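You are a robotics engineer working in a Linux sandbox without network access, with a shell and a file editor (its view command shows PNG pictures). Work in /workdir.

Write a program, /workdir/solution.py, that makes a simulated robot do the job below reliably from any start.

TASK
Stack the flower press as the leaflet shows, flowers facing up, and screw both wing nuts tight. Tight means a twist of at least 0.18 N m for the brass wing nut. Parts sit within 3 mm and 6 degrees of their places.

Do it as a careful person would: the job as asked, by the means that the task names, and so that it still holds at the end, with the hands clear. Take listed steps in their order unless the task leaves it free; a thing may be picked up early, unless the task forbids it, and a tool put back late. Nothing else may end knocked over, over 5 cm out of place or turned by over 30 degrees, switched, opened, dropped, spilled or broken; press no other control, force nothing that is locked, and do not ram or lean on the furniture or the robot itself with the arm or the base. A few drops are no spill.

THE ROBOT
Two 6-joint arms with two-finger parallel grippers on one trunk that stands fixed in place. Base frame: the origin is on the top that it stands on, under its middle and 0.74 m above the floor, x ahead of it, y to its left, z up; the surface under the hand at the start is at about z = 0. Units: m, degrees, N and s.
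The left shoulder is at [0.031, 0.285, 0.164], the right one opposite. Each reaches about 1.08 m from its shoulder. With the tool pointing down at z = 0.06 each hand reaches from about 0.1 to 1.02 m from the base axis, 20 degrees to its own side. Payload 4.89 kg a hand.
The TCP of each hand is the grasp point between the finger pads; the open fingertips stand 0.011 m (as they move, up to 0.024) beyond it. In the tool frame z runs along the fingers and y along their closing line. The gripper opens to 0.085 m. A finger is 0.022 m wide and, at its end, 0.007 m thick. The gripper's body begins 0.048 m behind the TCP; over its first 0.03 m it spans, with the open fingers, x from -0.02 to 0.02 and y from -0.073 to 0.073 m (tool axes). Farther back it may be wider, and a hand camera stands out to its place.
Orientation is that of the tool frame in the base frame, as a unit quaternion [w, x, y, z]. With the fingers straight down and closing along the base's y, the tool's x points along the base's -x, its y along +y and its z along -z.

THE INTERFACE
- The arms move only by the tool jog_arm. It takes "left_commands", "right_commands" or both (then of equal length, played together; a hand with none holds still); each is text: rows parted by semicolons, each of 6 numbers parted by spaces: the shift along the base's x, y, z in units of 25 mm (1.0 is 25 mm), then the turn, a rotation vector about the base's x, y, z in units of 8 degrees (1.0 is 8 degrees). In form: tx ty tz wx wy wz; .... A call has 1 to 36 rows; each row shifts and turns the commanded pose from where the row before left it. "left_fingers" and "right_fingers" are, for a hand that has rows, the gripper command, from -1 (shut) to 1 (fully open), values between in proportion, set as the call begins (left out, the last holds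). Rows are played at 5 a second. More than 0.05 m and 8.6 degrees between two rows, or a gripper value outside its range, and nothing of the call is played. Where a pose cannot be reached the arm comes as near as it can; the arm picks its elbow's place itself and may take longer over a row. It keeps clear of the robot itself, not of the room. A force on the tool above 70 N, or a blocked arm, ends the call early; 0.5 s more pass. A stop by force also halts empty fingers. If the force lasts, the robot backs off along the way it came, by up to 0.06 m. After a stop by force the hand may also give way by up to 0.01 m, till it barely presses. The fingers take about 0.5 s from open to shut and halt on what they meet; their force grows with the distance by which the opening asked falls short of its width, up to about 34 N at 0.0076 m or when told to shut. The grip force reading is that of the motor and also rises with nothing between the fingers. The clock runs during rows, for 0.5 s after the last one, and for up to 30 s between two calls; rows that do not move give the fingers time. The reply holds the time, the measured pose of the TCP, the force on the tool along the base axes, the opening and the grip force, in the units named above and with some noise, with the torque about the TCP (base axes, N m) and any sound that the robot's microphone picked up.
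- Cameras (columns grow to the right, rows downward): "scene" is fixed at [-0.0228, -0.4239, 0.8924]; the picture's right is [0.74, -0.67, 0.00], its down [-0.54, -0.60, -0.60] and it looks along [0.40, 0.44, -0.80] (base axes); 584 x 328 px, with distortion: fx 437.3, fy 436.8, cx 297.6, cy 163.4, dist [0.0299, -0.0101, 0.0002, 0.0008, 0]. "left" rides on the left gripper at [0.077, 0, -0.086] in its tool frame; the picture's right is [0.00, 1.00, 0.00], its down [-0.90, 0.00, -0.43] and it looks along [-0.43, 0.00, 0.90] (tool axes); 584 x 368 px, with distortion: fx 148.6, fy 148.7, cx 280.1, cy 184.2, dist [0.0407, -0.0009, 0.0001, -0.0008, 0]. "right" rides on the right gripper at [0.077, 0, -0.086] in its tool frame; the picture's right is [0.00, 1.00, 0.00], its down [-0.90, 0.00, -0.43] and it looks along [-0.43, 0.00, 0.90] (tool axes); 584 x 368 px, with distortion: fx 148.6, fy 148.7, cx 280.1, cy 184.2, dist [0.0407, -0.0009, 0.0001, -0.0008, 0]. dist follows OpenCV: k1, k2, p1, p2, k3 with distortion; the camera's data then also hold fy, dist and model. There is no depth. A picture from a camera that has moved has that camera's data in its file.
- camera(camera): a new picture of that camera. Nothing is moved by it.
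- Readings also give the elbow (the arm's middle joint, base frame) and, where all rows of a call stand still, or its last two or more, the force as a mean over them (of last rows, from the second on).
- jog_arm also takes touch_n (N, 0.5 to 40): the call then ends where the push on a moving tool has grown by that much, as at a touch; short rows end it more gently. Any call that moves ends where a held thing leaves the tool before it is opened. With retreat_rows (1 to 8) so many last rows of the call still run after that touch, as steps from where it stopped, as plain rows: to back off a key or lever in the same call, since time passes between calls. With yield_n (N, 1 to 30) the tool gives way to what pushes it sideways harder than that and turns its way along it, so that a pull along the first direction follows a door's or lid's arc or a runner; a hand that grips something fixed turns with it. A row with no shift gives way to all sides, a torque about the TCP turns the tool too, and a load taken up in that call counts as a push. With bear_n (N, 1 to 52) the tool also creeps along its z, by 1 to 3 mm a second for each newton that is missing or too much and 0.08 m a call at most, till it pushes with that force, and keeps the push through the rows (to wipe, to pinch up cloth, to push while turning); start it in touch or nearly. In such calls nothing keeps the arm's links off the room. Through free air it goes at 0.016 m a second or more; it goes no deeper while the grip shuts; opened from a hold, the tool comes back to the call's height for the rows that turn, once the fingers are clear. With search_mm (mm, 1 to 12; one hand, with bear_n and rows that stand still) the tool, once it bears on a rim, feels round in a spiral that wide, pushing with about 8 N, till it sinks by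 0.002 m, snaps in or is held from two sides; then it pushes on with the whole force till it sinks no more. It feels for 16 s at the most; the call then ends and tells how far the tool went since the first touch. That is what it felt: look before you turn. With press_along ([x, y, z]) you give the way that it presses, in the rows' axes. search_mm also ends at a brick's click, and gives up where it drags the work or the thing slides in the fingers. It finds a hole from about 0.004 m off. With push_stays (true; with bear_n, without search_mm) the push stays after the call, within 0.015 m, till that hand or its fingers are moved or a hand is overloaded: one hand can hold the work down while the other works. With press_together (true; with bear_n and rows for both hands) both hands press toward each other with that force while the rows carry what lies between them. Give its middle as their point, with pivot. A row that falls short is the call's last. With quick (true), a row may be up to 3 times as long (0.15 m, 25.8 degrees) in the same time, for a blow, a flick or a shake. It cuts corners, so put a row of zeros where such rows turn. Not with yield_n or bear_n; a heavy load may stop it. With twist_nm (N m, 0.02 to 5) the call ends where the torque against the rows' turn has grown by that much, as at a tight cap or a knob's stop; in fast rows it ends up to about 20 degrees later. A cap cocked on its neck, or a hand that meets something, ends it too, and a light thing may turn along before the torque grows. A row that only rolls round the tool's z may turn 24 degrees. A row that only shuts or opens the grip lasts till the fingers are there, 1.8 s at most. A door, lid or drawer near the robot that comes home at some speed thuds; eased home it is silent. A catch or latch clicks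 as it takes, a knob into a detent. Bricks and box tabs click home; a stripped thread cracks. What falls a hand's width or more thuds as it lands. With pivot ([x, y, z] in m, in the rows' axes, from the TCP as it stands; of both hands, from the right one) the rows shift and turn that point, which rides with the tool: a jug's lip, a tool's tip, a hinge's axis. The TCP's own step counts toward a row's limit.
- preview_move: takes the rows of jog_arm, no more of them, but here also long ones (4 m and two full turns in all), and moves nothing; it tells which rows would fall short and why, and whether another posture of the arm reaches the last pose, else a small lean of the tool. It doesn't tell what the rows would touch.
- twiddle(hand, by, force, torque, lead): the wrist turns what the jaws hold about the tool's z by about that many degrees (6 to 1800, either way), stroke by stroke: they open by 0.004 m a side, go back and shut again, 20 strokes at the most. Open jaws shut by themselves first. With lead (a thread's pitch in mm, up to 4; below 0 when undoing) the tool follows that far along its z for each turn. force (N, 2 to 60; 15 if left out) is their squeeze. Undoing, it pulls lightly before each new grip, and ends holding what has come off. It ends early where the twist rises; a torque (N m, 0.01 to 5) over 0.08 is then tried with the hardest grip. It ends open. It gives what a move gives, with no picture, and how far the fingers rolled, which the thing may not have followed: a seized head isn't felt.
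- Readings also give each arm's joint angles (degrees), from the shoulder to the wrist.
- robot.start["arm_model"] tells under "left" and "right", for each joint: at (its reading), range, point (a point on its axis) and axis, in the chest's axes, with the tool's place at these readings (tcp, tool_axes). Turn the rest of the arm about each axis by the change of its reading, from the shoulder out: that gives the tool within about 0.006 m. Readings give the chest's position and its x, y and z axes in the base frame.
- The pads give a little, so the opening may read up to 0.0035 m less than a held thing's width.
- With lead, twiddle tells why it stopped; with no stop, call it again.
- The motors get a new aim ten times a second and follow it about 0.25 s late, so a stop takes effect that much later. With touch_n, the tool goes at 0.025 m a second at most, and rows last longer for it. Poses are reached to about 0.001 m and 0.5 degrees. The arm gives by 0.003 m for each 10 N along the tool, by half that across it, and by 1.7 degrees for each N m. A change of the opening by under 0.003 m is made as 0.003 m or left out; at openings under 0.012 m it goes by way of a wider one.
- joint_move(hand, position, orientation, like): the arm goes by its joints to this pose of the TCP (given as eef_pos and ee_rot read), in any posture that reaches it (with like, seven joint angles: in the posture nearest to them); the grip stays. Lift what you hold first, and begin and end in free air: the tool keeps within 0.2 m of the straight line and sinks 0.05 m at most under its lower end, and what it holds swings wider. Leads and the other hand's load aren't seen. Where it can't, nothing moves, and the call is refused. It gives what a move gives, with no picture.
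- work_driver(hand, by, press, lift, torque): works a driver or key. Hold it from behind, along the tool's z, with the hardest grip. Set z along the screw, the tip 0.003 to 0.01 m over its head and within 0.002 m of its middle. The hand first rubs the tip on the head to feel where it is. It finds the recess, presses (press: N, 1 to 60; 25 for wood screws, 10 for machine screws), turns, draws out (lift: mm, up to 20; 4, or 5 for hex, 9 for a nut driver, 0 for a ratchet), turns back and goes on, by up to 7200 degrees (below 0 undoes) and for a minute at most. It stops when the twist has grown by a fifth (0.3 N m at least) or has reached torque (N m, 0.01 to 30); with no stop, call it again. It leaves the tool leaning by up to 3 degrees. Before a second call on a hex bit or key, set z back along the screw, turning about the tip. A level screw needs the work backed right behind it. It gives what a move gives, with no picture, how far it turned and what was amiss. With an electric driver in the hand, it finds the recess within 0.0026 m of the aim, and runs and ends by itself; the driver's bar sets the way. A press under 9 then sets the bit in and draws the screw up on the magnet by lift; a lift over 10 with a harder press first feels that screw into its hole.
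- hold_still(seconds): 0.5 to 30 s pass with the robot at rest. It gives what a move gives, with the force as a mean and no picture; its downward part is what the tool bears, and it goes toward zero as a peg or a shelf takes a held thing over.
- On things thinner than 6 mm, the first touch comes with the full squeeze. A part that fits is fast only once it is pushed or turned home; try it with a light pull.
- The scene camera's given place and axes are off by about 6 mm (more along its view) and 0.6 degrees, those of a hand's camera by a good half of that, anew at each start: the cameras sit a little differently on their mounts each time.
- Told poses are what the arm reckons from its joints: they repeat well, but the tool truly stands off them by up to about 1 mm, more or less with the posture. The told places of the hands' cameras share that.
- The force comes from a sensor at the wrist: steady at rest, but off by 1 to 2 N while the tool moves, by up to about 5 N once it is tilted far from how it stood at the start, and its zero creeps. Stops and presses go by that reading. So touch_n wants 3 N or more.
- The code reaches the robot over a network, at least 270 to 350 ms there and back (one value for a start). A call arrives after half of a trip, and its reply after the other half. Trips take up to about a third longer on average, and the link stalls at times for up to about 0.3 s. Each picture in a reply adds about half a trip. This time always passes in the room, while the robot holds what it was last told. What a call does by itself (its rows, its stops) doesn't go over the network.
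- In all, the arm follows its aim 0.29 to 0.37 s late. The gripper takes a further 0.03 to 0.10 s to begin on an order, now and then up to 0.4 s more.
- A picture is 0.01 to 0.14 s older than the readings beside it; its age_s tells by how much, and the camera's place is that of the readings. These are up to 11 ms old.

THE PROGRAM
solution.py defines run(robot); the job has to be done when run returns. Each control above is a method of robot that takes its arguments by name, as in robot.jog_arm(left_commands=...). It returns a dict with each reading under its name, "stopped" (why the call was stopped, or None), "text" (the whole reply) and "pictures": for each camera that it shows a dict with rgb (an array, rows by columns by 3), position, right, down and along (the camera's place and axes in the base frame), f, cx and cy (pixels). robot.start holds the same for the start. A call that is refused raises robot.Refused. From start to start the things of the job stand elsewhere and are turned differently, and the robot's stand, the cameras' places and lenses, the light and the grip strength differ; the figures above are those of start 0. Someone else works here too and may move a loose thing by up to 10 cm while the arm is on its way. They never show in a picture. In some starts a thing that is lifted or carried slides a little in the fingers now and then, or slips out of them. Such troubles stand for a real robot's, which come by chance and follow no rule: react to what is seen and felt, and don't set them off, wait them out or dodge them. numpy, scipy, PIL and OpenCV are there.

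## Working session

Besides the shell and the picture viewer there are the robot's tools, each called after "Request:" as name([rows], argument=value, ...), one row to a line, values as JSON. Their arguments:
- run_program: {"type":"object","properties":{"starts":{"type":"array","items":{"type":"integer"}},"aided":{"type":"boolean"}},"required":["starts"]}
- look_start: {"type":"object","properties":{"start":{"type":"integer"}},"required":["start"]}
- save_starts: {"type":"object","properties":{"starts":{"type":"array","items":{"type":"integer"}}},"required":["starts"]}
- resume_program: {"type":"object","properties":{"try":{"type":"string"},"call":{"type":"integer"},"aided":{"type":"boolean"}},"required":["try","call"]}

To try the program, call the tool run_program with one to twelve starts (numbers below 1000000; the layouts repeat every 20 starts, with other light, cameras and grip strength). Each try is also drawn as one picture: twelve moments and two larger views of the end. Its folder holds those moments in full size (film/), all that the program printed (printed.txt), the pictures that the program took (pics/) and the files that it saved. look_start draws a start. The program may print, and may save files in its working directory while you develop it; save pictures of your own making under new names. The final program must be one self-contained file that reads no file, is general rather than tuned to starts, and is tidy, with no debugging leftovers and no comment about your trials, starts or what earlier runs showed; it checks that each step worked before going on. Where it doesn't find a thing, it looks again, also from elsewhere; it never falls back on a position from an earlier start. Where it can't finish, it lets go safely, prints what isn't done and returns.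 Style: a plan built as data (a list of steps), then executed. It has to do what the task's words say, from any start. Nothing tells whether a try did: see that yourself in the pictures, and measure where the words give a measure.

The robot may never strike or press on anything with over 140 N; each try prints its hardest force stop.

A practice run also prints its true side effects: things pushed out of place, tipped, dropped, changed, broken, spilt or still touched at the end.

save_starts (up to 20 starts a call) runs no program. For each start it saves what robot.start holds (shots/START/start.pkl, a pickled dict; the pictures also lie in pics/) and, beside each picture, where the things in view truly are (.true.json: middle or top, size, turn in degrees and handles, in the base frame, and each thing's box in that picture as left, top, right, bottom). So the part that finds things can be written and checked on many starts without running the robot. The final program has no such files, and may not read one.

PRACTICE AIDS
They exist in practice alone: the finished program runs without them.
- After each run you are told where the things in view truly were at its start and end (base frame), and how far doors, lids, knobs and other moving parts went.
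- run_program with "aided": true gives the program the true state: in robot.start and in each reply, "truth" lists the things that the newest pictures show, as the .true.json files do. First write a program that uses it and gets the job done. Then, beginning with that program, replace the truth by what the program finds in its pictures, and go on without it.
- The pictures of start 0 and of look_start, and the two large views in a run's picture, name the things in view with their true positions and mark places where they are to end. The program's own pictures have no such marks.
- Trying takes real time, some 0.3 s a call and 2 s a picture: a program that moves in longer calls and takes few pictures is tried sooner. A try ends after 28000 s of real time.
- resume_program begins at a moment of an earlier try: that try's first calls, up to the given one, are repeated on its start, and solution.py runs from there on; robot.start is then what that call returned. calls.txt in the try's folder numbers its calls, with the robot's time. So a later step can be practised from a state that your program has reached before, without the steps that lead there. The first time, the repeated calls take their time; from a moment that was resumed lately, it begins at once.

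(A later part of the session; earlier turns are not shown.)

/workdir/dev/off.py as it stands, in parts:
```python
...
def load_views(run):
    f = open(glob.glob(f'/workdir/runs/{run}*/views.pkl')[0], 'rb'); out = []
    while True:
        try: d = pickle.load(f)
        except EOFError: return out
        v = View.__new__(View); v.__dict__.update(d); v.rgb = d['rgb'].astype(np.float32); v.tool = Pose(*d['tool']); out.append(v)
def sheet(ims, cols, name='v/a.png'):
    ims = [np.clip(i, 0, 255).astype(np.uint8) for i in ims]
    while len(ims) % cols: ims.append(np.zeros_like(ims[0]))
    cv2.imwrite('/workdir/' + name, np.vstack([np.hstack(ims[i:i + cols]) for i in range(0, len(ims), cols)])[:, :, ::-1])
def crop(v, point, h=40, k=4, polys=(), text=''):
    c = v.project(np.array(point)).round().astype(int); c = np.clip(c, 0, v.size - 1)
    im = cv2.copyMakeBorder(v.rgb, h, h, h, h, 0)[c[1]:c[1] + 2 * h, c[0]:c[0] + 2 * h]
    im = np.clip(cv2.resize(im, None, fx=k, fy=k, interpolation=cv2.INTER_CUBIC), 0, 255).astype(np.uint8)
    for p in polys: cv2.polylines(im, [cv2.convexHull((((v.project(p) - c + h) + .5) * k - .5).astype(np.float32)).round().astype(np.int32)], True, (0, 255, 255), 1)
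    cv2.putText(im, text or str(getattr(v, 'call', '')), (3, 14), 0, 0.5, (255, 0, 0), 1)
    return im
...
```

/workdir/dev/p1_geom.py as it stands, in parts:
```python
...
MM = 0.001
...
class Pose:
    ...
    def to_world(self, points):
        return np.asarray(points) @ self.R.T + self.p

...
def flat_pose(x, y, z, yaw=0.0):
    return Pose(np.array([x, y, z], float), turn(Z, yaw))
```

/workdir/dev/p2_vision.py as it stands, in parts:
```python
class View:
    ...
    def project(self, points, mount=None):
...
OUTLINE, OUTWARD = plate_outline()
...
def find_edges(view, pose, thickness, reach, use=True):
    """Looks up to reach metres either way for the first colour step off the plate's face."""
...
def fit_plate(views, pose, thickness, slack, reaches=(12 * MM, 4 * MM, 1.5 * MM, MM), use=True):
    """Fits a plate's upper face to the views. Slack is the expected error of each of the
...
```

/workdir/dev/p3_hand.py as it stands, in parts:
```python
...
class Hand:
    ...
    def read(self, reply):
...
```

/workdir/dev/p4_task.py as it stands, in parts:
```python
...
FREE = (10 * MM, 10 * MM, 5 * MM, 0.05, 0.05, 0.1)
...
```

View /workdir/runs/012_start4/film.png

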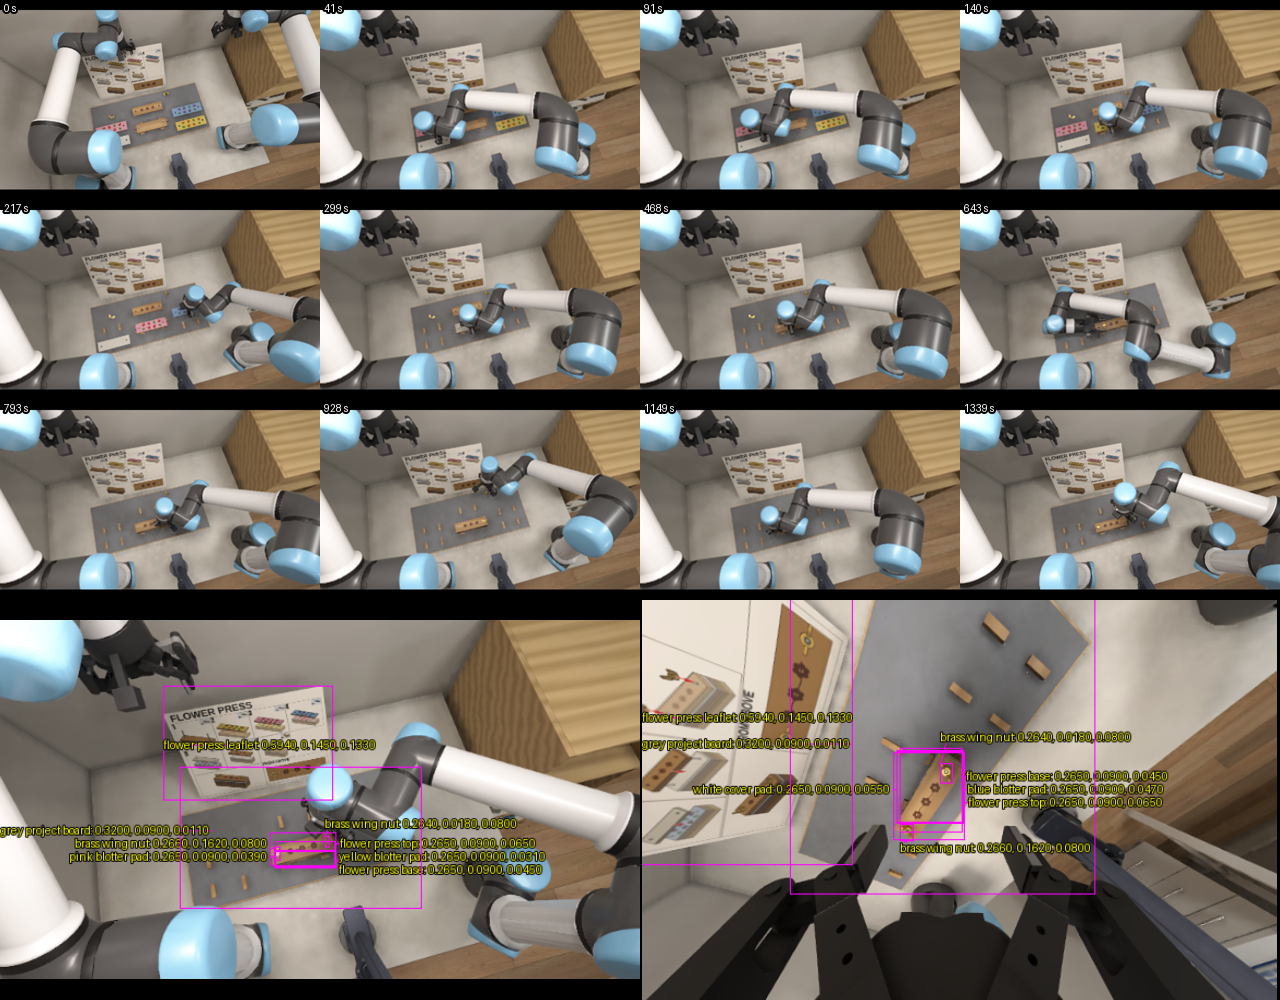

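```bash
cd /workdir; cut -c1-260 runs/012_start4/dev_log.txt | head -150
```

```text
#0 STEP make room 0
#3 STEP find the parts 7.7
#13   candidate base P([0.3656 0.0883 0.0320] yaw 89.5 tilt 0.0) 1
#13    face base [0.2096 0.2886] True
#13   candidate base P([0.5227 0.0434 0.0345] yaw 87.1 tilt 0.0) 0.475
#13    face base [0.2599 0.3714] True
#13   candidate base P([0.2611 0.0898 0.0230] yaw 89.6 tilt 0.0) 0.6892
#13    face base [0.1668 0.2252] False
#13   candidate yellow pad P([0.2158 -0.1402 0.0296] yaw 89.5 tilt 0.0) 1
#13    face yellow pad [0.0878 0.5832] True
#13   candidate pink pad P([0.3010 0.3189 0.0290] yaw 89.5 tilt 0.0) 1
#13    face pink pad [0.2946 -0.1451] True
#13   candidate blue pad P([0.3006 -0.1410 0.0285] yaw 89.3 tilt 0.0) 1
#13    face blue pad [-0.1795 -0.2185] True
#13   candidate white pad P([0.2163 0.3197 0.0301] yaw 89.5 tilt 0.0) 1
#13    face white pad [-0.0110 -0.0033] False
#13   candidate white pad P([0.4496 0.0830 0.0233] yaw 129.6 tilt 0.0) 0.2308
#13   candidate white pad P([0.2995 -0.0201 0.0368] yaw 56.1 tilt 0.0) 0.2065
#13   candidate wooden top P([0.3656 0.0883 0.0322] yaw 89.5 tilt 0.0) 1
#13    face wooden top [0.2096 0.2884] True
#13   candidate wooden top P([0.5244 0.0465 0.0406] yaw 100.2 tilt 0.0) 0.3269
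#13   candidate wooden top P([0.2611 0.0898 0.0227] yaw 89.6 tilt 0.0) 0.7183
#13    face wooden top [0.1668 0.2252] False
#13 STEP calibrate the hand's camera 21.7
#35 mount [-1.57 1.77 -0.4998 4.38 -8.59 -8.20] 0.1329
#35 STEP measure the bolts and the leaflet 63.7
#42 bolt ([0.2647 0.0178 0.0790] [0.2653 0.0177 0.0790])
#48 bolt ([0.2647 0.1619 0.0790] [0.2654 0.1620 0.0790])
#48 leaflet [0.0240 0.0000 0.0000] -4.025 0.8498
#48 STATE [-1.57 1.77 -0.4998 4.38 -8.59 -8.20] ([0.2650 0.0177 0.0790] [0.2651 0.1620 0.0790]) P([0.2650 0.0899 0.0270] yaw 90.0 tilt 0.0)
#48 STEP stack the yellow pad 100
#52 sight yellow pad P([0.2197 -0.1407 0.0292] yaw 89.9 tilt 0.0) 1
#52    face yellow pad [0.1024 0.6256] True
#55 close P([0.2197 -0.1405 0.0289] yaw 89.9 tilt 0.5) 1
#65    took 0.052 0.052 False [-0.0213 -0.0961 0.1215] [-1.10 -0.7000 1.30]
#68 held [0.4604 0.0907 -2.77] [-0.5705 -0.5418 0.0488] 1 0.052
#72 settled [-1.15 -0.0214 4.60] [0.2430 -0.4053 0.0250]
#73 down [-0.9471 0.3786 -0.1001] [-0.8000 0.0000 2.20] [-0.0900 -0.0300 -0.0100]
#78 sight yellow pad P([0.2640 0.0902 0.0359] yaw 89.9 tilt 0.4) 0.8776
#78    face yellow pad [0.1080 0.6298] True
#78 STEP stack the pink pad 151.3
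#82 sight pink pad P([0.3050 0.3198 0.0285] yaw 89.9 tilt 0.9) 1
#82    face pink pad [0.3395 -0.1456] True
#85 close P([0.3051 0.3199 0.0286] yaw 89.9 tilt 0.9) 1
#95    took 0.052 0.052 False [0.5996 -0.2323 -0.1785] [-0.3000 0.0000 0.5000]
#98 held [0.1860 -0.0677 -2.79] [-2.16 -0.8467 -0.1585] 0.9792 0.052
#102 settled [0.0533 -0.0673 4.10] [0.0000 0.1621 -0.2991]
#103 down [0.0533 0.4327 0.0989] [0.1000 0.1000 1.40] [0.0400 -0.0300 0.0100]
#108 sight pink pad P([0.2648 0.0900 0.0442] yaw 89.7 tilt 0.4) 0.898
#108    face pink pad [0.3451 -0.1410] True
#108 STEP stack the blue pad 198.6
#112 sight blue pad P([0.3045 -0.1405 0.0288] yaw 89.9 tilt 0.2) 1
#112    face blue pad [-0.1948 -0.2309] True
#115 close P([0.3046 -0.1403 0.0290] yaw 89.9 tilt 0.8) 1
#122    took 0.052 0.052 False [-0.5261 0.0429 -0.2785] [0.2000 0.0000 0.3000]
#125 held [-0.0764 0.2495 -3.66] [-1.10 -1.33 0.0681] 0.9583 0.052
#129 settled [0.6529 0.0288 4.40] [-0.2431 0.2432 0.1871]
#130 down [0.5529 0.7288 -0.0977] [0.0000 0.1000 0.7000] [0.0000 0.0300 0.0100]
#135 sight blue pad P([0.2656 0.0903 0.0527] yaw 90.0 tilt 0.6) 0.8878
#135    face blue pad [-0.2105 -0.2424] True
#135 STEP stack the white pad 240.8
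#139 sight white pad P([0.2201 0.3197 0.0297] yaw 89.9 tilt 0.8) 1
#139    face white pad [-0.0055 0.0064] False
#142 close P([0.2201 0.3198 0.0292] yaw 89.9 tilt 0.8) 1
#149    took 0.052 0.052 False [0.2466 -0.2393 0.1215] [0.0000 0.2000 0.2000]
#152 held [0.1686 0.2794 -1.95] [-0.4774 -0.4439 -0.2626] 0.9583 0.052
#156 settled [-0.6468 0.4180 4.60] [-0.0811 -0.0810 0.3492]
#157 down [-0.5468 0.5180 0.2007] [0.2000 0.1000 1.50] [0.0200 0.0100 -0.0100]
#162 sight white pad P([0.2648 0.0903 0.0631] yaw 90.4 tilt 7.2) 0.907
#162    face white pad [0.0053 0.0206] False
#165 close P([0.2644 0.0904 0.0597] yaw 90.4 tilt 0.2) 0.9859
#173    took 0.052 0.052 False [0.2045 -0.1784 0.5215] [-0.2000 -0.1000 0.1000]
#176 held [-0.0218 0.2480 -2.13] [-0.7988 -0.5271 -0.1333] 0.9792 0.052
#180 settled [0.0532 0.3666 5.20] [0.1622 0.3241 -0.1370]
#181 down [0.4532 0.4666 0.1006] [-0.5000 0.5000 1.10] [-0.0900 -0.0800 0.0100]
#186 sight white pad P([0.2654 0.0903 0.0654] yaw 89.9 tilt 1.8) 0.954
#186    face white pad [0.0025 0.0180] False
#189 close P([0.2655 0.0901 0.0625] yaw 89.9 tilt 1.1) 0.9444
#195    took 0.052 0.0156 False [-0.2417 -4.55 -11.86] [12.00 -3.70 24.90]
#195 TROUBLE stack the white pad the jaws did not close on the part as expected
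#198 TROUBLE let go safely the hand cannot reach its aim
#198 STEP stack the white pad 337.9
#202 sight white pad P([0.2652 0.0912 0.0608] yaw 90.4 tilt 0.8) 0.9184
#202    face white pad [0.0025 0.0189] False
#202 STEP stack the wooden top 342.2
#206 sight wooden top P([0.3698 0.0896 0.0327] yaw 89.9 tilt 0.0) 1
#206    face wooden top [0.2533 0.3591] True
#209 close P([0.3698 0.0896 0.0331] yaw 89.9 tilt 0.3) 1
#219    took 0.052 0.052 False [-0.2033 0.2221 -0.2785] [0.2000 -0.5000 0.4000]
#222 held [-0.3075 0.1643 -2.71] [0.5717 -0.5669 0.1117] 0.9375 0.052
#226 settled [0.2532 0.4441 5.40] [0.4862 -0.0001 0.0250]
#227 down [0.1532 0.6441 -0.0993] [0.5000 0.5000 1.40] [-0.0500 0.0600 0.0100]
#232 sight wooden top P([0.2647 0.0903 0.0728] yaw 89.9 tilt 1.1) 0.8488
#232    face wooden top [0.2511 0.3633] True
#232 STEP screw the first wing nut tight 386.1
#239 bolt ([0.2649 0.0181 0.0790] [0.2653 0.0182 0.0790])
#248 brass ([0.3760 0.3100 0.0180] [0.4400 -0.0520 0.0180] [0.4960 -0.4420 0.0900] [0.5000 -0.4020 0.0947] [0.5080 -0.3670 0.1059] [0.5060 -0.0240 0.0510] [0.5180 -0.3320 0.1207] [0.5160 0.1170 0.0482]) ([0.3760 0.3100 0.0180] [0.4400 -0.0520 0.0180])
#257 nut c [377.7 308.   18.4] axis head -26 tilt 85.1 roll 19.7 span 65 low 10.2 0.82 (((0.377 0.309 0.018) 64 90) ((0.439 -0.049 0.018) -86 90))
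#257 grasp 0.0346 ([0.2344 -0.1167 0.0000] 153.5) [0.3788 0.3011 0.0398] True
#260 close [-0.0450 0.0333 -0.0033] 0.5861 0.781
#267    took 0.0346 0.0149 True [-0.5682 -2.20 -3.63] [-3.40 0.1000 11.50]
#267 TROUBLE screw the first wing nut tight the jaws did not close on the part as expected
#270 STEP screw the first wing nut tight 461.9
#277 bolt ([0.2646 0.0182 0.0790] [0.2651 0.0182 0.0790])
#286 nut c [380.5 309.6  18.6] axis head -25 tilt 95.7 roll -17.7 span -117 low 10.9 0.8046 (((0.38 0.31 0.018) 63 90) ((0.439 -0.049 0.018) -86 90))
#286 grasp 0.0346 ([0.1585 -0.0731 0.0000] 155.2) [0.3828 0.3047 0.0383] True
#289 close [0.1127 1.33 -0.0023] 3.682 0.7668
#292    touched [0.0270 0.3795 1.04] 0.3974
#294    took 0.0346 0.0216 True [0.5927 -1.57 -4.71] [-0.1000 0.3000 10.10]
#294 TROUBLE screw the first wing nut tight the jaws did not close on the part as expected
#297 STEP screw the first wing nut tight 519.3
#304 bolt ([0.2647 0.0187 0.0790] [0.2653 0.0183 0.0790])
#313 nut c [379.5 306.2  19.3] axis head -42 tilt 91.0 roll 17.8 span 47 low 11.8 0.812 (((0.379 0.307 0.018) 47 90) ((0.439 -0.049 0.018) -86 90))
#313 grasp 0.0346 ([0.1291 -0.1175 0.0000] 137.7) [0.3801 0.3008 0.0383] True
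#316 close [-0.1930 1.15 -0.0017] 1.163 0.8398
#323    took 0.0346 0.0216 True [0.8771 -2.93 -4.48] [1.80 1.20 12.20]
#323 TROUBLE screw the first wing nut tight the jaws did not close on the part as expected
#326 STEP screw the first wing nut tight 579.5
#333 bolt ([0.2647 0.0183 0.0790] [0.2653 0.0184 0.0790])
#342 nut c [379.  304.   20.1] axis head -59 tilt 93.3 roll 19.0 span 30 low 12.4 0.8118 (((0.379 0.305 0.018) 30 90) ((0.439 -0.049 0.018) -86 90))
#342 grasp 0.0346 ([0.0903 -0.1493 0.0000] 121.2) [0.3781 0.2987 0.0381] True
#345 close [-0.0786 1.05 -0.0027] 2.08 0.8465
#349    took 0.0346 0.0348 True [0.0498 -0.0437 0.7640] [-1.00 -0.7000 5.10]
#353 in hand [-0.0919 -0.3941 -0.2270] [-4.79 0.2722 0.2509] 0.7497 0.0348 (((0.265 0.123 0.095) -2 18) ((0.439 -0.049 0.018) -86 90))
#354 set down True [0.8547 0.0095 0.5452] 0.0348 [2.20 1.00 2.30]
#366 nut c [267.1 127.1  82.8] axis head -106 tilt 2.9 roll -0.8 span 179 low 73.0 0.762 (((0.267 0.127 0.08) -2 0) ((0.439 -0.049 0.018) -86 90))
#366 grasp 0.015 ([0.0000 -0.0000 0.0000] -1.216) [0.2671 0.1272 0.0980] False
#369 close [1.76 -0.1192 -0.0020] 1.844 0.7724
#380    took 0.015 0.0152 False [-0.3991 0.7283 0.0652] [-0.3000 -0.2000 0.3000]
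#383 in hand [-1.03 0.1511 -0.0338] [-1.42 8.35 0.7341] 0.7896 0.0152 (((0.265 0.018 0.096) -161 0) ((0.439 -0.049 0.018) -86 90))
#387 over bolt [0.2317 -0.0146 2.20]
#388 on bolt [0.0317 -0.7146 -1.70] [0.1000 -0.3000 0.8000]
#389 first turn True 300.3 [0.2317 -0.7146 -2.70] [-1.70 -3.70 7.10] [-0.1500 0.0700 0.0400]
#394 on bolt? 0 [-0.5815 -0.2089 -2.84] 81.26 0.7453 (((0.265 0.018 0.085) -99 0) ((0.439 -0.049 0.018) -86 90))
#398 stroke 0 56.66 [0.1991 -0.2501 0.5348] 0.0152 [0.2000 -0.6000 0.7000] 0
#403 stroke 1 180.1 [0.2991 0.0499 0.1348] 0.0152 [-1.70 0.8000 0.8000] 0.02
#407 stroke 2 179.9 [0.6991 0.4499 0.1348] 0.0152 [1.00 -0.8000 0.1000] 0.01
#415 stroke 3 180.2 [-0.3009 -0.5501 0.1348] 0.0152 [0.6000 0.1000 -0.3000] 0.03
#422 stroke 4 180.3 [-0.6009 -0.1501 -0.3652] 0.0152 [-0.2000 -0.2000 0.4000] 0.02
#427 stroke 5 179.7 [0.2991 -0.4501 0.0348] 0.0152 [0.0000 -0.1000 0.5000] 0.02
#434 stroke 6 180 [0.6991 -0.1501 -0.4652] 0.0152 [-0.1000 -0.1000 0.5000] 0.03
#442 stroke 7 180.1 [-0.2009 -0.2501 0.1348] 0.0152 [0.6000 -0.6000 0.1000] 0.01
#450 stroke 8 179.9 [0.1991 -0.2501 0.3348] 0.0152 [-2.40 1.20 1.10] 0.05
#454 stroke 9 179.5 [0.2991 -0.3501 0.7348] 0.0152 [0.3000 1.50 -1.30] 0
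#462 stroke 10 179.9 [-0.2009 -0.0501 -0.0652] 0.0152 [-0.3000 -1.90 0.1000] 0.03
#467   STOP jog_arm stopped in row 4 (right hand): the torque grew by the amount asked; the commanded pose is now the measured one
#483 creep [0.0000 0.1300 0.1600 0.2000 0.2500 0.2800 0.1800 0.3100 0.1800 0.3800 0.2300 0.3600 0.2300 0.4100 0.2700 0.4900 0.3200] 125.4 0.0144
#483 stroke 11 79.33 [0.3991 -0.1501 0.9348] 0.0144 [-2.50 0.9000 0.8000] 0.32
#485 STEP screw the second wing nut tight 882.5
#492 bolt ([0.2652 0.1623 0.0790] [0.2655 0.1621 0.0790])
```

```bash
cd /workdir && cut -c1-300 runs/012_start4/dev_log.txt | tail -n +151; sed -n 190,200p runs/012_start4/calls.txt | cut -c1-300; ls runs/012_start4 | head -30
```

```text
#501 brass ([0.2670 0.0190 0.0970] [0.4400 -0.0520 0.0180] [0.4950 -0.4460 0.0895] [0.5010 -0.4000 0.0959] [0.5060 -0.0260 0.0514] [0.5100 -0.3620 0.1099] [0.5160 0.1180 0.0479]) ([0.4400 -0.0520 0.0180])
#510 nut c [439.3 -49.   17.9] axis head -175 tilt 88.1 roll 20.7 span 94 low 10.2 0.81 (((0.264 0.018 0.08) 151 0) ((0.439 -0.049 0.018) -86 90))
#510 grasp 0.0346 ([0.2607 0.0236 -0.0000] 5.163) [0.4358 -0.0550 0.0400] True
#513 close [0.2463 -0.1633 -0.0052] 0.8261 0.839
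#520    took 0.0346 0.0348 True [-0.4805 0.1801 0.8247] [-0.8000 0.1000 0.1000]
#524 in hand [0.1839 0.1701 0.3699] [8.42 1.43 4.51] 0.714 0.0348 (((0.264 0.018 0.08) 151 0) ((0.265 0.123 0.095) -14 19))
#525 set down True [0.1048 -0.0979 0.0888] 0.0348 [1.90 1.10 2.10]
#537 nut c [267.  126.1  82.8] axis head -148 tilt 1.6 roll -1.0 span 160 low 73.2 0.7655 (((0.264 0.018 0.08) 151 0) ((0.267 0.126 0.08) -19 0))
#537 grasp 0.015 ([0.0000 -0.0000 0.0000] -19.85) [0.2670 0.1261 0.0980] False
#540 close [1.89 -0.6675 -0.0034] 0.3704 0.7767
#545    took 0.015 0.0152 False [0.2675 0.1092 0.1652] [0.2000 -0.1000 0.4000]
#548 in hand [-1.69 -0.3111 -0.0571] [-2.14 6.52 -2.98] 0.8068 0.0152 (((0.264 0.018 0.08) 151 0) ((0.266 0.162 0.096) -150 0))
#552 in hand [-1.26 -0.2192 -0.0518] [2.06 5.26 -0.6515] 0.7967 0.0152 (((0.264 0.018 0.08) 151 0) ((0.265 0.125 0.092) -19 0))
#553 set down True [0.0775 0.2167 -0.1001] 0.0152 [0.2000 -0.3000 1.10]
#565 nut c [265.4 125.   83.3] axis head -16 tilt 0.9 roll 0.9 span 160 low 73.7 0.7684 (((0.264 0.018 0.08) 151 0) ((0.265 0.125 0.08) -19 0))
#565 grasp 0.015 ([0.0000 -0.0000 0.0000] -20.19) [0.2654 0.1250 0.0980] False
#568 close [1.57 -0.4223 -0.0052] 1.697 0.7486
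#576    took 0.015 0.0152 False [0.0978 -0.1058 -0.3348] [0.2000 -0.3000 -0.1000]
#579 in hand [-1.12 -0.1766 -0.0489] [-0.2067 6.25 -1.41] 0.8166 0.0152 (((0.264 0.018 0.08) 151 0) ((0.265 0.161 0.096) -150 1))
#583 over bolt [-0.2919 0.2953 1.50]
#584 on bolt [0.1081 0.4953 -2.10] [-0.1000 -0.4000 1.10]
#585 first turn True 300.3 [0.1081 0.3953 -2.70] [-1.00 -1.10 5.20] [-0.0400 -0.0200 0.0300]
#590 on bolt? 1 [-0.1574 0.0870 -2.84] 89.08 0.7318 (((0.264 0.019 0.08) 152 0) ((0.265 0.163 0.085) -91 0))
#598 stroke 0 55.25 [0.0573 -0.0436 0.4348] 0.0152 [-0.9000 -0.2000 0.3000] 0.01
#602 stroke 1 179.9 [0.3573 0.2564 0.3348] 0.0152 [0.2000 -1.00 0.1000] -0.02
#610 stroke 2 180.5 [0.9573 -0.3436 0.1348] 0.0152 [1.10 -0.5000 0.4000] 0.04
#616 stroke 3 180.3 [-0.2427 -0.3436 -0.1652] 0.0152 [0.0000 -0.2000 0.3000] 0.02
#621 stroke 4 179.5 [-0.2427 0.1564 0.2348] 0.0152 [-0.1000 0.6000 -0.3000] 0.03
#629 stroke 5 180 [0.1573 0.4564 -0.2652] 0.0152 [0.1000 0.0000 0.1000] 0.03
#636 stroke 6 180 [0.0573 0.1564 -0.6652] 0.0152 [0.1000 -0.4000 0.1000] 0
#641 stroke 7 180.4 [-0.5427 -0.4436 -0.2652] 0.0152 [0.5000 -0.8000 0.2000] -0.03
#649 stroke 8 179.8 [0.2573 -0.3436 -0.1652] 0.0152 [-0.1000 0.1000 0.6000] 0.03
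#657 stroke 9 180.4 [0.3573 -0.7436 0.0348] 0.0152 [0.6000 -0.2000 0.1000] 0.01
#665 stroke 10 179.6 [0.0573 -0.3436 -0.5652] 0.0152 [0.4000 0.2000 0.5000] 0.05
#673   STOP jog_arm stopped in row 3 (right hand): the torque grew by the amount asked; the commanded pose is now the measured one
#688 creep [0.0000 0.1400 0.1300 0.2100 0.2300 0.2400 0.3200 0.2100 0.4200 0.2300 0.3700 0.2300 0.4200 0.2500 0.4900 0.3100] 129.2 0.0149
#688 stroke 11 84.54 [-0.1427 0.3564 0.0348] 0.0149 [2.80 -1.10 0.4000] 0.31
#690 STEP check the second wing nut 1273
#694 on bolt? 1 [0.3045 0.0616 -8.01] 155.5 0.7508 (((0.264 0.019 0.08) 152 0) ((0.266 0.163 0.08) 155 0))
#708 creep [0.0000 0.0700 0.0100 -0.0200 0.0200 0.2300 0.5400 0.3700] 126.4 0.0149
#708 stroke 0 29.06 [0.0573 0.3564 0.6348] 0.0149 [1.20 -1.00 0.4000] 0.37
#710 STEP check the first wing nut 1304
#714 on bolt? 0 [-1.24 -0.3938 -8.00] 151.5 0.7645 (((0.264 0.018 0.08) 152 0) ((0.266 0.162 0.08) 153 0))
#728 creep [0.0000 0.0500 0.0100 -0.0300 0.0200 0.2300 0.4300 0.3000] 122 0.0149
#728 stroke 0 29.48 [-0.6009 -0.4501 0.2348] 0.0149 [0.6000 0.3000 0.3000] 0.3
#730 STEP take the hand away 1336
190 324.1 s jog_arm
191 325.4 s jog_arm
192 326.8 s jog_arm
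193 328.1 s jog_arm
194 330.1 s jog_arm
195 332.3 s jog_arm
196 333.6 s jog_arm
197 336.6 s jog_arm
198 337.9 s jog_arm
199 339.3 s jog_arm
200 340.8 s jog_arm
calls.txt
dev_log.txt
film
film.png
pics
printed.txt
solution.py
states.txt
views.pkl
```

```bash
cd /workdir && ls -la --time-style=full-iso runs/012_start4 runs/004_start*/ | cut -c1-140; ls runs/012_start4/pics | wc -l; ls -la --time-style=full-iso runs/012_start4/pics | sed -n '4,6p;$p'
```

```text
runs/004_start1/:
total 20408
drwxr-xr-x  4 agent agent     4096 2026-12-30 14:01:21.544567315 +0000 .
drwxr-xr-x 15 agent agent     4096 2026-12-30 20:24:35.211534695 +0000 ..
-rw-r--r--  1 agent agent     1836 1970-01-01 00:00:00.000000000 +0000 calls.txt
drwxr-xr-x  2 agent agent     4096 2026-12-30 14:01:21.532567315 +0000 film
-rw-r--r--  1 agent agent  1449494 1970-01-01 00:00:00.000000000 +0000 film.png
-rw-r--r--  1 agent agent 19413902 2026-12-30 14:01:07.232567958 +0000 log.pkl
drwxr-xr-x  2 agent agent     4096 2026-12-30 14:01:07.183680112 +0000 pics
-rw-r--r--  1 agent agent     4748 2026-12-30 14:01:06.424567994 +0000 printed.txt
-rw-r--r--  1 agent agent     3876 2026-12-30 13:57:54.516484321 +0000 solution.py

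runs/004_start13/:
total 20428
drwxr-xr-x  4 agent agent     4096 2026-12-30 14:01:31.180566882 +0000 .
drwxr-xr-x 15 agent agent     4096 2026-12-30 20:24:35.211534695 +0000 ..
-rw-r--r--  1 agent agent     1840 1970-01-01 00:00:00.000000000 +0000 calls.txt
drwxr-xr-x  2 agent agent     4096 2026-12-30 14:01:31.168566883 +0000 film
-rw-r--r--  1 agent agent  1468414 1970-01-01 00:00:00.000000000 +0000 film.png
-rw-r--r--  1 agent agent 19413902 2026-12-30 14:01:16.980567520 +0000 log.pkl
drwxr-xr-x  2 agent agent     4096 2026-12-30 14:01:16.926026897 +0000 pics
-rw-r--r--  1 agent agent     4781 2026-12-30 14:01:16.012567563 +0000 printed.txt
-rw-r--r--  1 agent agent     3876 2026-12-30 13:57:54.840977555 +0000 solution.py

runs/004_start8/:
total 20468
drwxr-xr-x  4 agent agent     4096 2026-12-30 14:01:21.540567315 +0000 .
drwxr-xr-x 15 agent agent     4096 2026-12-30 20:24:35.211534695 +0000 ..
-rw-r--r--  1 agent agent     1836 1970-01-01 00:00:00.000000000 +0000 calls.txt
drwxr-xr-x  2 agent agent     4096 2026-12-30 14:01:21.524567316 +0000 film
-rw-r--r--  1 agent agent  1508509 1970-01-01 00:00:00.000000000 +0000 film.png
-rw-r--r--  1 agent agent 19413902 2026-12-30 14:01:07.404567950 +0000 log.pkl
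drwxr-xr-x  2 agent agent     4096 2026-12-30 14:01:07.355960340 +0000 pics
-rw-r--r--  1 agent agent     4770 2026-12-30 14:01:06.553757047 +0000 printed.txt
-rw-r--r--  1 agent agent     3876 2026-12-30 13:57:55.163007264 +0000 solution.py

runs/012_start4:
total 62900
drwxr-xr-x  4 agent agent     4096 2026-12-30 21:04:43.551426539 +0000 .
drwxr-xr-x 15 agent agent     4096 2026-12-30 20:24:35.211534695 +0000 ..
-rw-r--r--  1 agent agent    14572 1970-01-01 00:00:00.000000000 +0000 calls.txt
-rw-r--r--  1 agent agent    14455 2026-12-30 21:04:03.631428332 +0000 dev_log.txt
drwxr-xr-x  2 agent agent     4096 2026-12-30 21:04:43.407426546 +0000 film
-rw-r--r--  1 agent agent  1447057 1970-01-01 00:00:00.000000000 +0000 film.png
drwxr-xr-x  2 agent agent    12288 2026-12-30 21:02:58.043722794 +0000 pics
-rw-r--r--  1 agent agent      484 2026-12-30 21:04:07.679428150 +0000 printed.txt
-rw-r--r--  1 agent agent    69579 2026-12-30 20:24:35.217331714 +0000 solution.py
-rw-r--r--  1 agent agent    73787 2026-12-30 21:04:05.470774181 +0000 states.txt
-rw-r--r--  1 agent agent 62747475 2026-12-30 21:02:58.067431276 +0000 views.pkl
200
-rw-r--r-- 1 agent agent    275 1970-01-01 00:00:00.000000000 +0000 000_left.json
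-rw-r--r-- 1 agent agent 334562 1970-01-01 00:00:00.000000000 +0000 000_left.png
-rw-r--r-- 1 agent agent    274 1970-01-01 00:00:00.000000000 +0000 000_right.json
-rw-r--r-- 1 agent agent 285885 1970-01-01 00:00:00.000000000 +0000 775_right.png
```

```bash
cd /workdir && cat > /tmp/a.py <<'E'
exec(open('/workdir/dev/off.py').read())
V=load_views('012')
for i,v in enumerate(V): print(i,v.call,v.by,end=' | ')
ims=[]
for v in V:
    if 'pick_nut' in v.by or 'nut_in_hand' in v.by:
        ims.append(crop(v, v.tool.to_world([0,0,0.03 if 'pick' in v.by else 0.018]), h=52,k=3,text=str(v.call)+v.by[:12]))
sheet(ims,4)
E
python3 /tmp/a.py
```

```text
0 7 look_from<surveys | 1 10 look_from<surveys | 2 13 look_from<surveys | 3 17 look_from<calibrate_camera | 4 20 look_from<calibrate_camera | 5 23 look_from<calibrate_camera | 6 26 look_from<calibrate_camera | 7 29 look_from<calibrate_camera | 8 32 look_from<calibrate_camera | 9 35 look_from<calibrate_camera | 10 39 look_from<view_of_bolt | 11 42 look_from<view_of_bolt | 12 45 look_from<view_of_bolt | 13 48 look_from<view_of_bolt | 14 52 look_from<sight_plate | 15 55 look_from<pick_plate | 16 68 look_from<hover_plate | 17 78 look_from<sight_plate | 18 82 look_from<sight_plate | 19 85 look_from<pick_plate | 20 98 look_from<hover_plate | 21 108 look_from<sight_plate | 22 112 look_from<sight_plate | 23 115 look_from<pick_plate | 24 125 look_from<hover_plate | 25 135 look_from<sight_plate | 26 139 look_from<sight_plate | 27 142 look_from<pick_plate | 28 152 look_from<hover_plate | 29 162 look_from<sight_plate | 30 165 look_from<pick_plate | 31 176 look_from<hover_plate | 32 186 look_from<sight_plate | 33 189 look_from<pick_plate | 34 202 look_from<sight_plate | 35 206 look_from<sight_plate | 36 209 look_from<pick_plate | 37 222 look_from<hover_plate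 | 38 232 look_from<sight_plate | 39 236 look_from<view_of_bolt | 40 239 look_from<view_of_bolt | 41 242 look_from<surveys | 42 245 look_from<surveys | 43 248 look_from<surveys | 44 251 look_from<sight_nut | 45 254 look_from<sight_nut | 46 257 look_from<sight_nut | 47 260 look_from<pick_nut | 48 274 look_from<view_of_bolt | 49 277 look_from<view_of_bolt | 50 280 look_from<sight_nut | 51 283 look_from<sight_nut | 52 286 look_from<sight_nut | 53 289 look_from<pick_nut | 54 301 look_from<view_of_bolt | 55 304 look_from<view_of_bolt | 56 307 look_from<sight_nut | 57 310 look_from<sight_nut | 58 313 look_from<sight_nut | 59 316 look_from<pick_nut | 60 330 look_from<view_of_bolt | 61 333 look_from<view_of_bolt | 62 336 look_from<sight_nut | 63 339 look_from<sight_nut | 64 342 look_from<sight_nut | 65 345 look_from<pick_nut | 66 353 nut_in_hand<set_down | 67 360 look_from<sight_nut | 68 363 look_from<sight_nut | 69 366 look_from<sight_nut | 70 369 look_from<pick_nut | 71 383 nut_in_hand<start_thread | 72 394 look_from<view_of_bolt | 73 489 look_from<view_of_bolt | 74 492 look_from<view_of_bolt | 75 495 look_from<surveys | 76 498 look_from<surveys | 77 501 look_from<surveys | 78 504 look_from<sight_nut | 79 507 look_from<sight_nut | 80 510 look_from<sight_nut | 81 513 look_from<pick_nut | 82 524 nut_in_hand<set_down | 83 531 look_from<sight_nut | 84 534 look_from<sight_nut | 85 537 look_from<sight_nut | 86 540 look_from<pick_nut | 87 548 nut_in_hand<start_thread | 88 552 nut_in_hand<set_down | 89 559 look_from<sight_nut | 90 562 look_from<sight_nut | 91 565 look_from<sight_nut | 92 568 look_from<pick_nut | 93 579 nut_in_hand<start_thread | 94 590 look_from<view_of_bolt | 95 694 look_from<view_of_bolt | 96 714 look_from<view_of_bolt | 
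```

View /workdir/v/a.png

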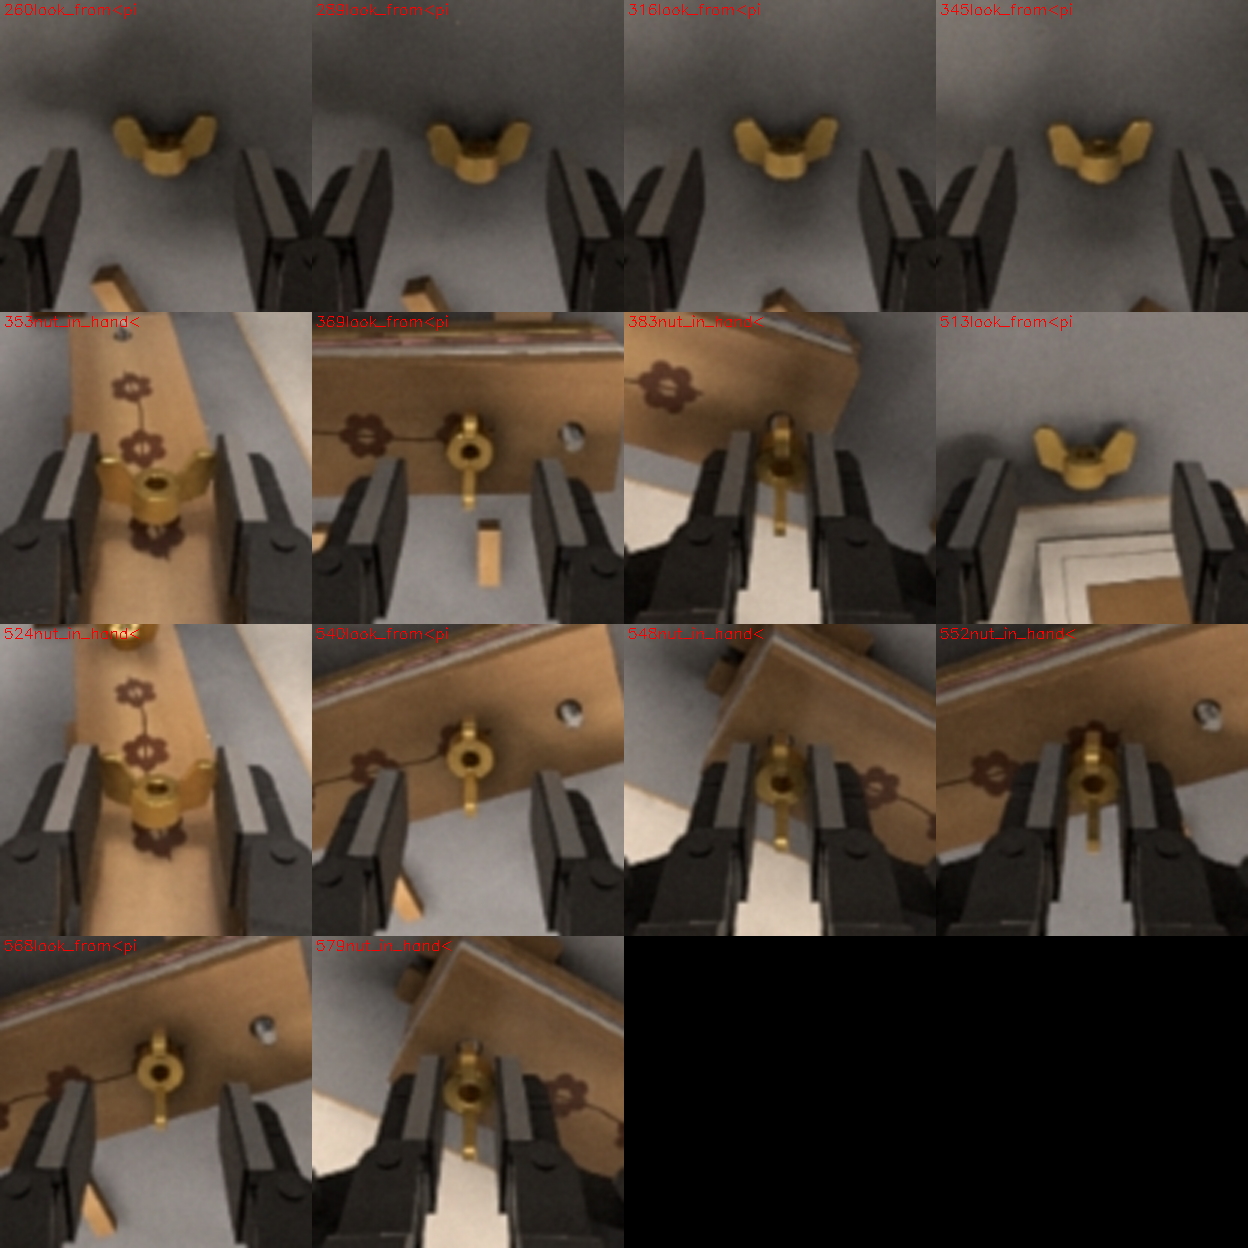

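```bash
cd /workdir && cat > /tmp/a.py <<'E'
exec(open('/workdir/dev/off.py').read())
V=load_views('012')
ims=[]
for i,z in ((29,.059),(32,.059),(33,.059),(38,.071)):
    v=V[i]; seat=flat_pose(.265,.09,z,90)
    k=3; c=v.project(seat.p).round().astype(int)
    x0,y0=c[0]-70,max(c[1]-110,0)
    im=np.clip(cv2.resize(v.rgb[y0:y0+230,x0:x0+140],None,fx=k,fy=k,interpolation=cv2.INTER_CUBIC),0,255).astype(np.uint8)
    e=find_edges(v,seat,.008,1.5*MM)
    for p in e.pixels: cv2.circle(im,tuple((((p-[x0,y0])+.5)*k-.5).round().astype(int)),1,(255,0,0),-1)
    for p in v.project(seat.to_world(OUTLINE)): cv2.circle(im,tuple((((p-[x0,y0])+.5)*k-.5).round().astype(int)),0,(0,255,0),-1)
    ims.append(im)
    for name,sl in (('free',FREE),('level',(3*MM,3*MM,0.1*MM,1e-4,1e-4,0.05))):
        for r in ((12*MM,4*MM,1.5*MM,MM),(4*MM,1.5*MM,MM),(1.5*MM,MM)):
            p,s=fit_plate([v],seat,.008,sl,r); print(v.call,name,len(r),(p.p-seat.p)/MM,round(p.yaw,1),round(p.tilt,1),round(s,2))
sheet(ims,4)
E
python3 /tmp/a.py
```

```text
162 free 4 [-0.22  0.29  4.09] 90.4 7.2 0.91
162 free 3 [-0.22  0.29  4.11] 90.4 7.2 0.91
162 free 2 [-0.37  0.22  3.11] 90.4 5.3 0.87
162 level 4 [-0.73  0.11  0.03] 90.4 0.0 0.86
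162 level 3 [-0.73  0.11  0.03] 90.4 0.0 0.86
162 level 2 [-0.73  0.11  0.03] 90.4 0.0 0.86
186 free 4 [0.37 0.27 6.39] 89.9 1.8 0.95
186 free 3 [0.37 0.27 6.4 ] 89.9 1.8 0.95
186 free 2 [0.35 0.27 6.61] 89.9 1.5 0.94
186 level 4 [0.3  0.35 0.03] 89.9 0.0 0.84
186 level 3 [0.3  0.35 0.03] 89.9 0.0 0.84
186 level 2 [0.3  0.34 0.03] 89.9 0.0 0.84
189 free 4 [0.65 0.04 3.05] 89.9 2.0 0.94
189 free 3 [0.65 0.04 3.05] 89.9 2.0 0.94
189 free 2 [0.65 0.04 3.06] 89.9 2.0 0.94
189 level 4 [0.41 0.14 0.02] 89.9 0.0 0.88
189 level 3 [0.41 0.14 0.02] 89.9 0.0 0.88
189 level 2 [0.41 0.14 0.02] 89.9 0.0 0.88
232 free 4 [-0.25  0.3   1.78] 89.9 1.1 0.86
232 free 3 [-0.26  0.3   1.76] 89.9 1.1 0.85
232 free 2 [-0.25  0.3   1.85] 89.9 1.0 0.85
232 level 4 [-0.18  0.29  0.02] 89.9 0.0 0.83
232 level 3 [-0.18  0.3   0.02] 89.9 0.0 0.81
232 level 2 [-0.18  0.29  0.02] 89.9 0.0 0.81
```

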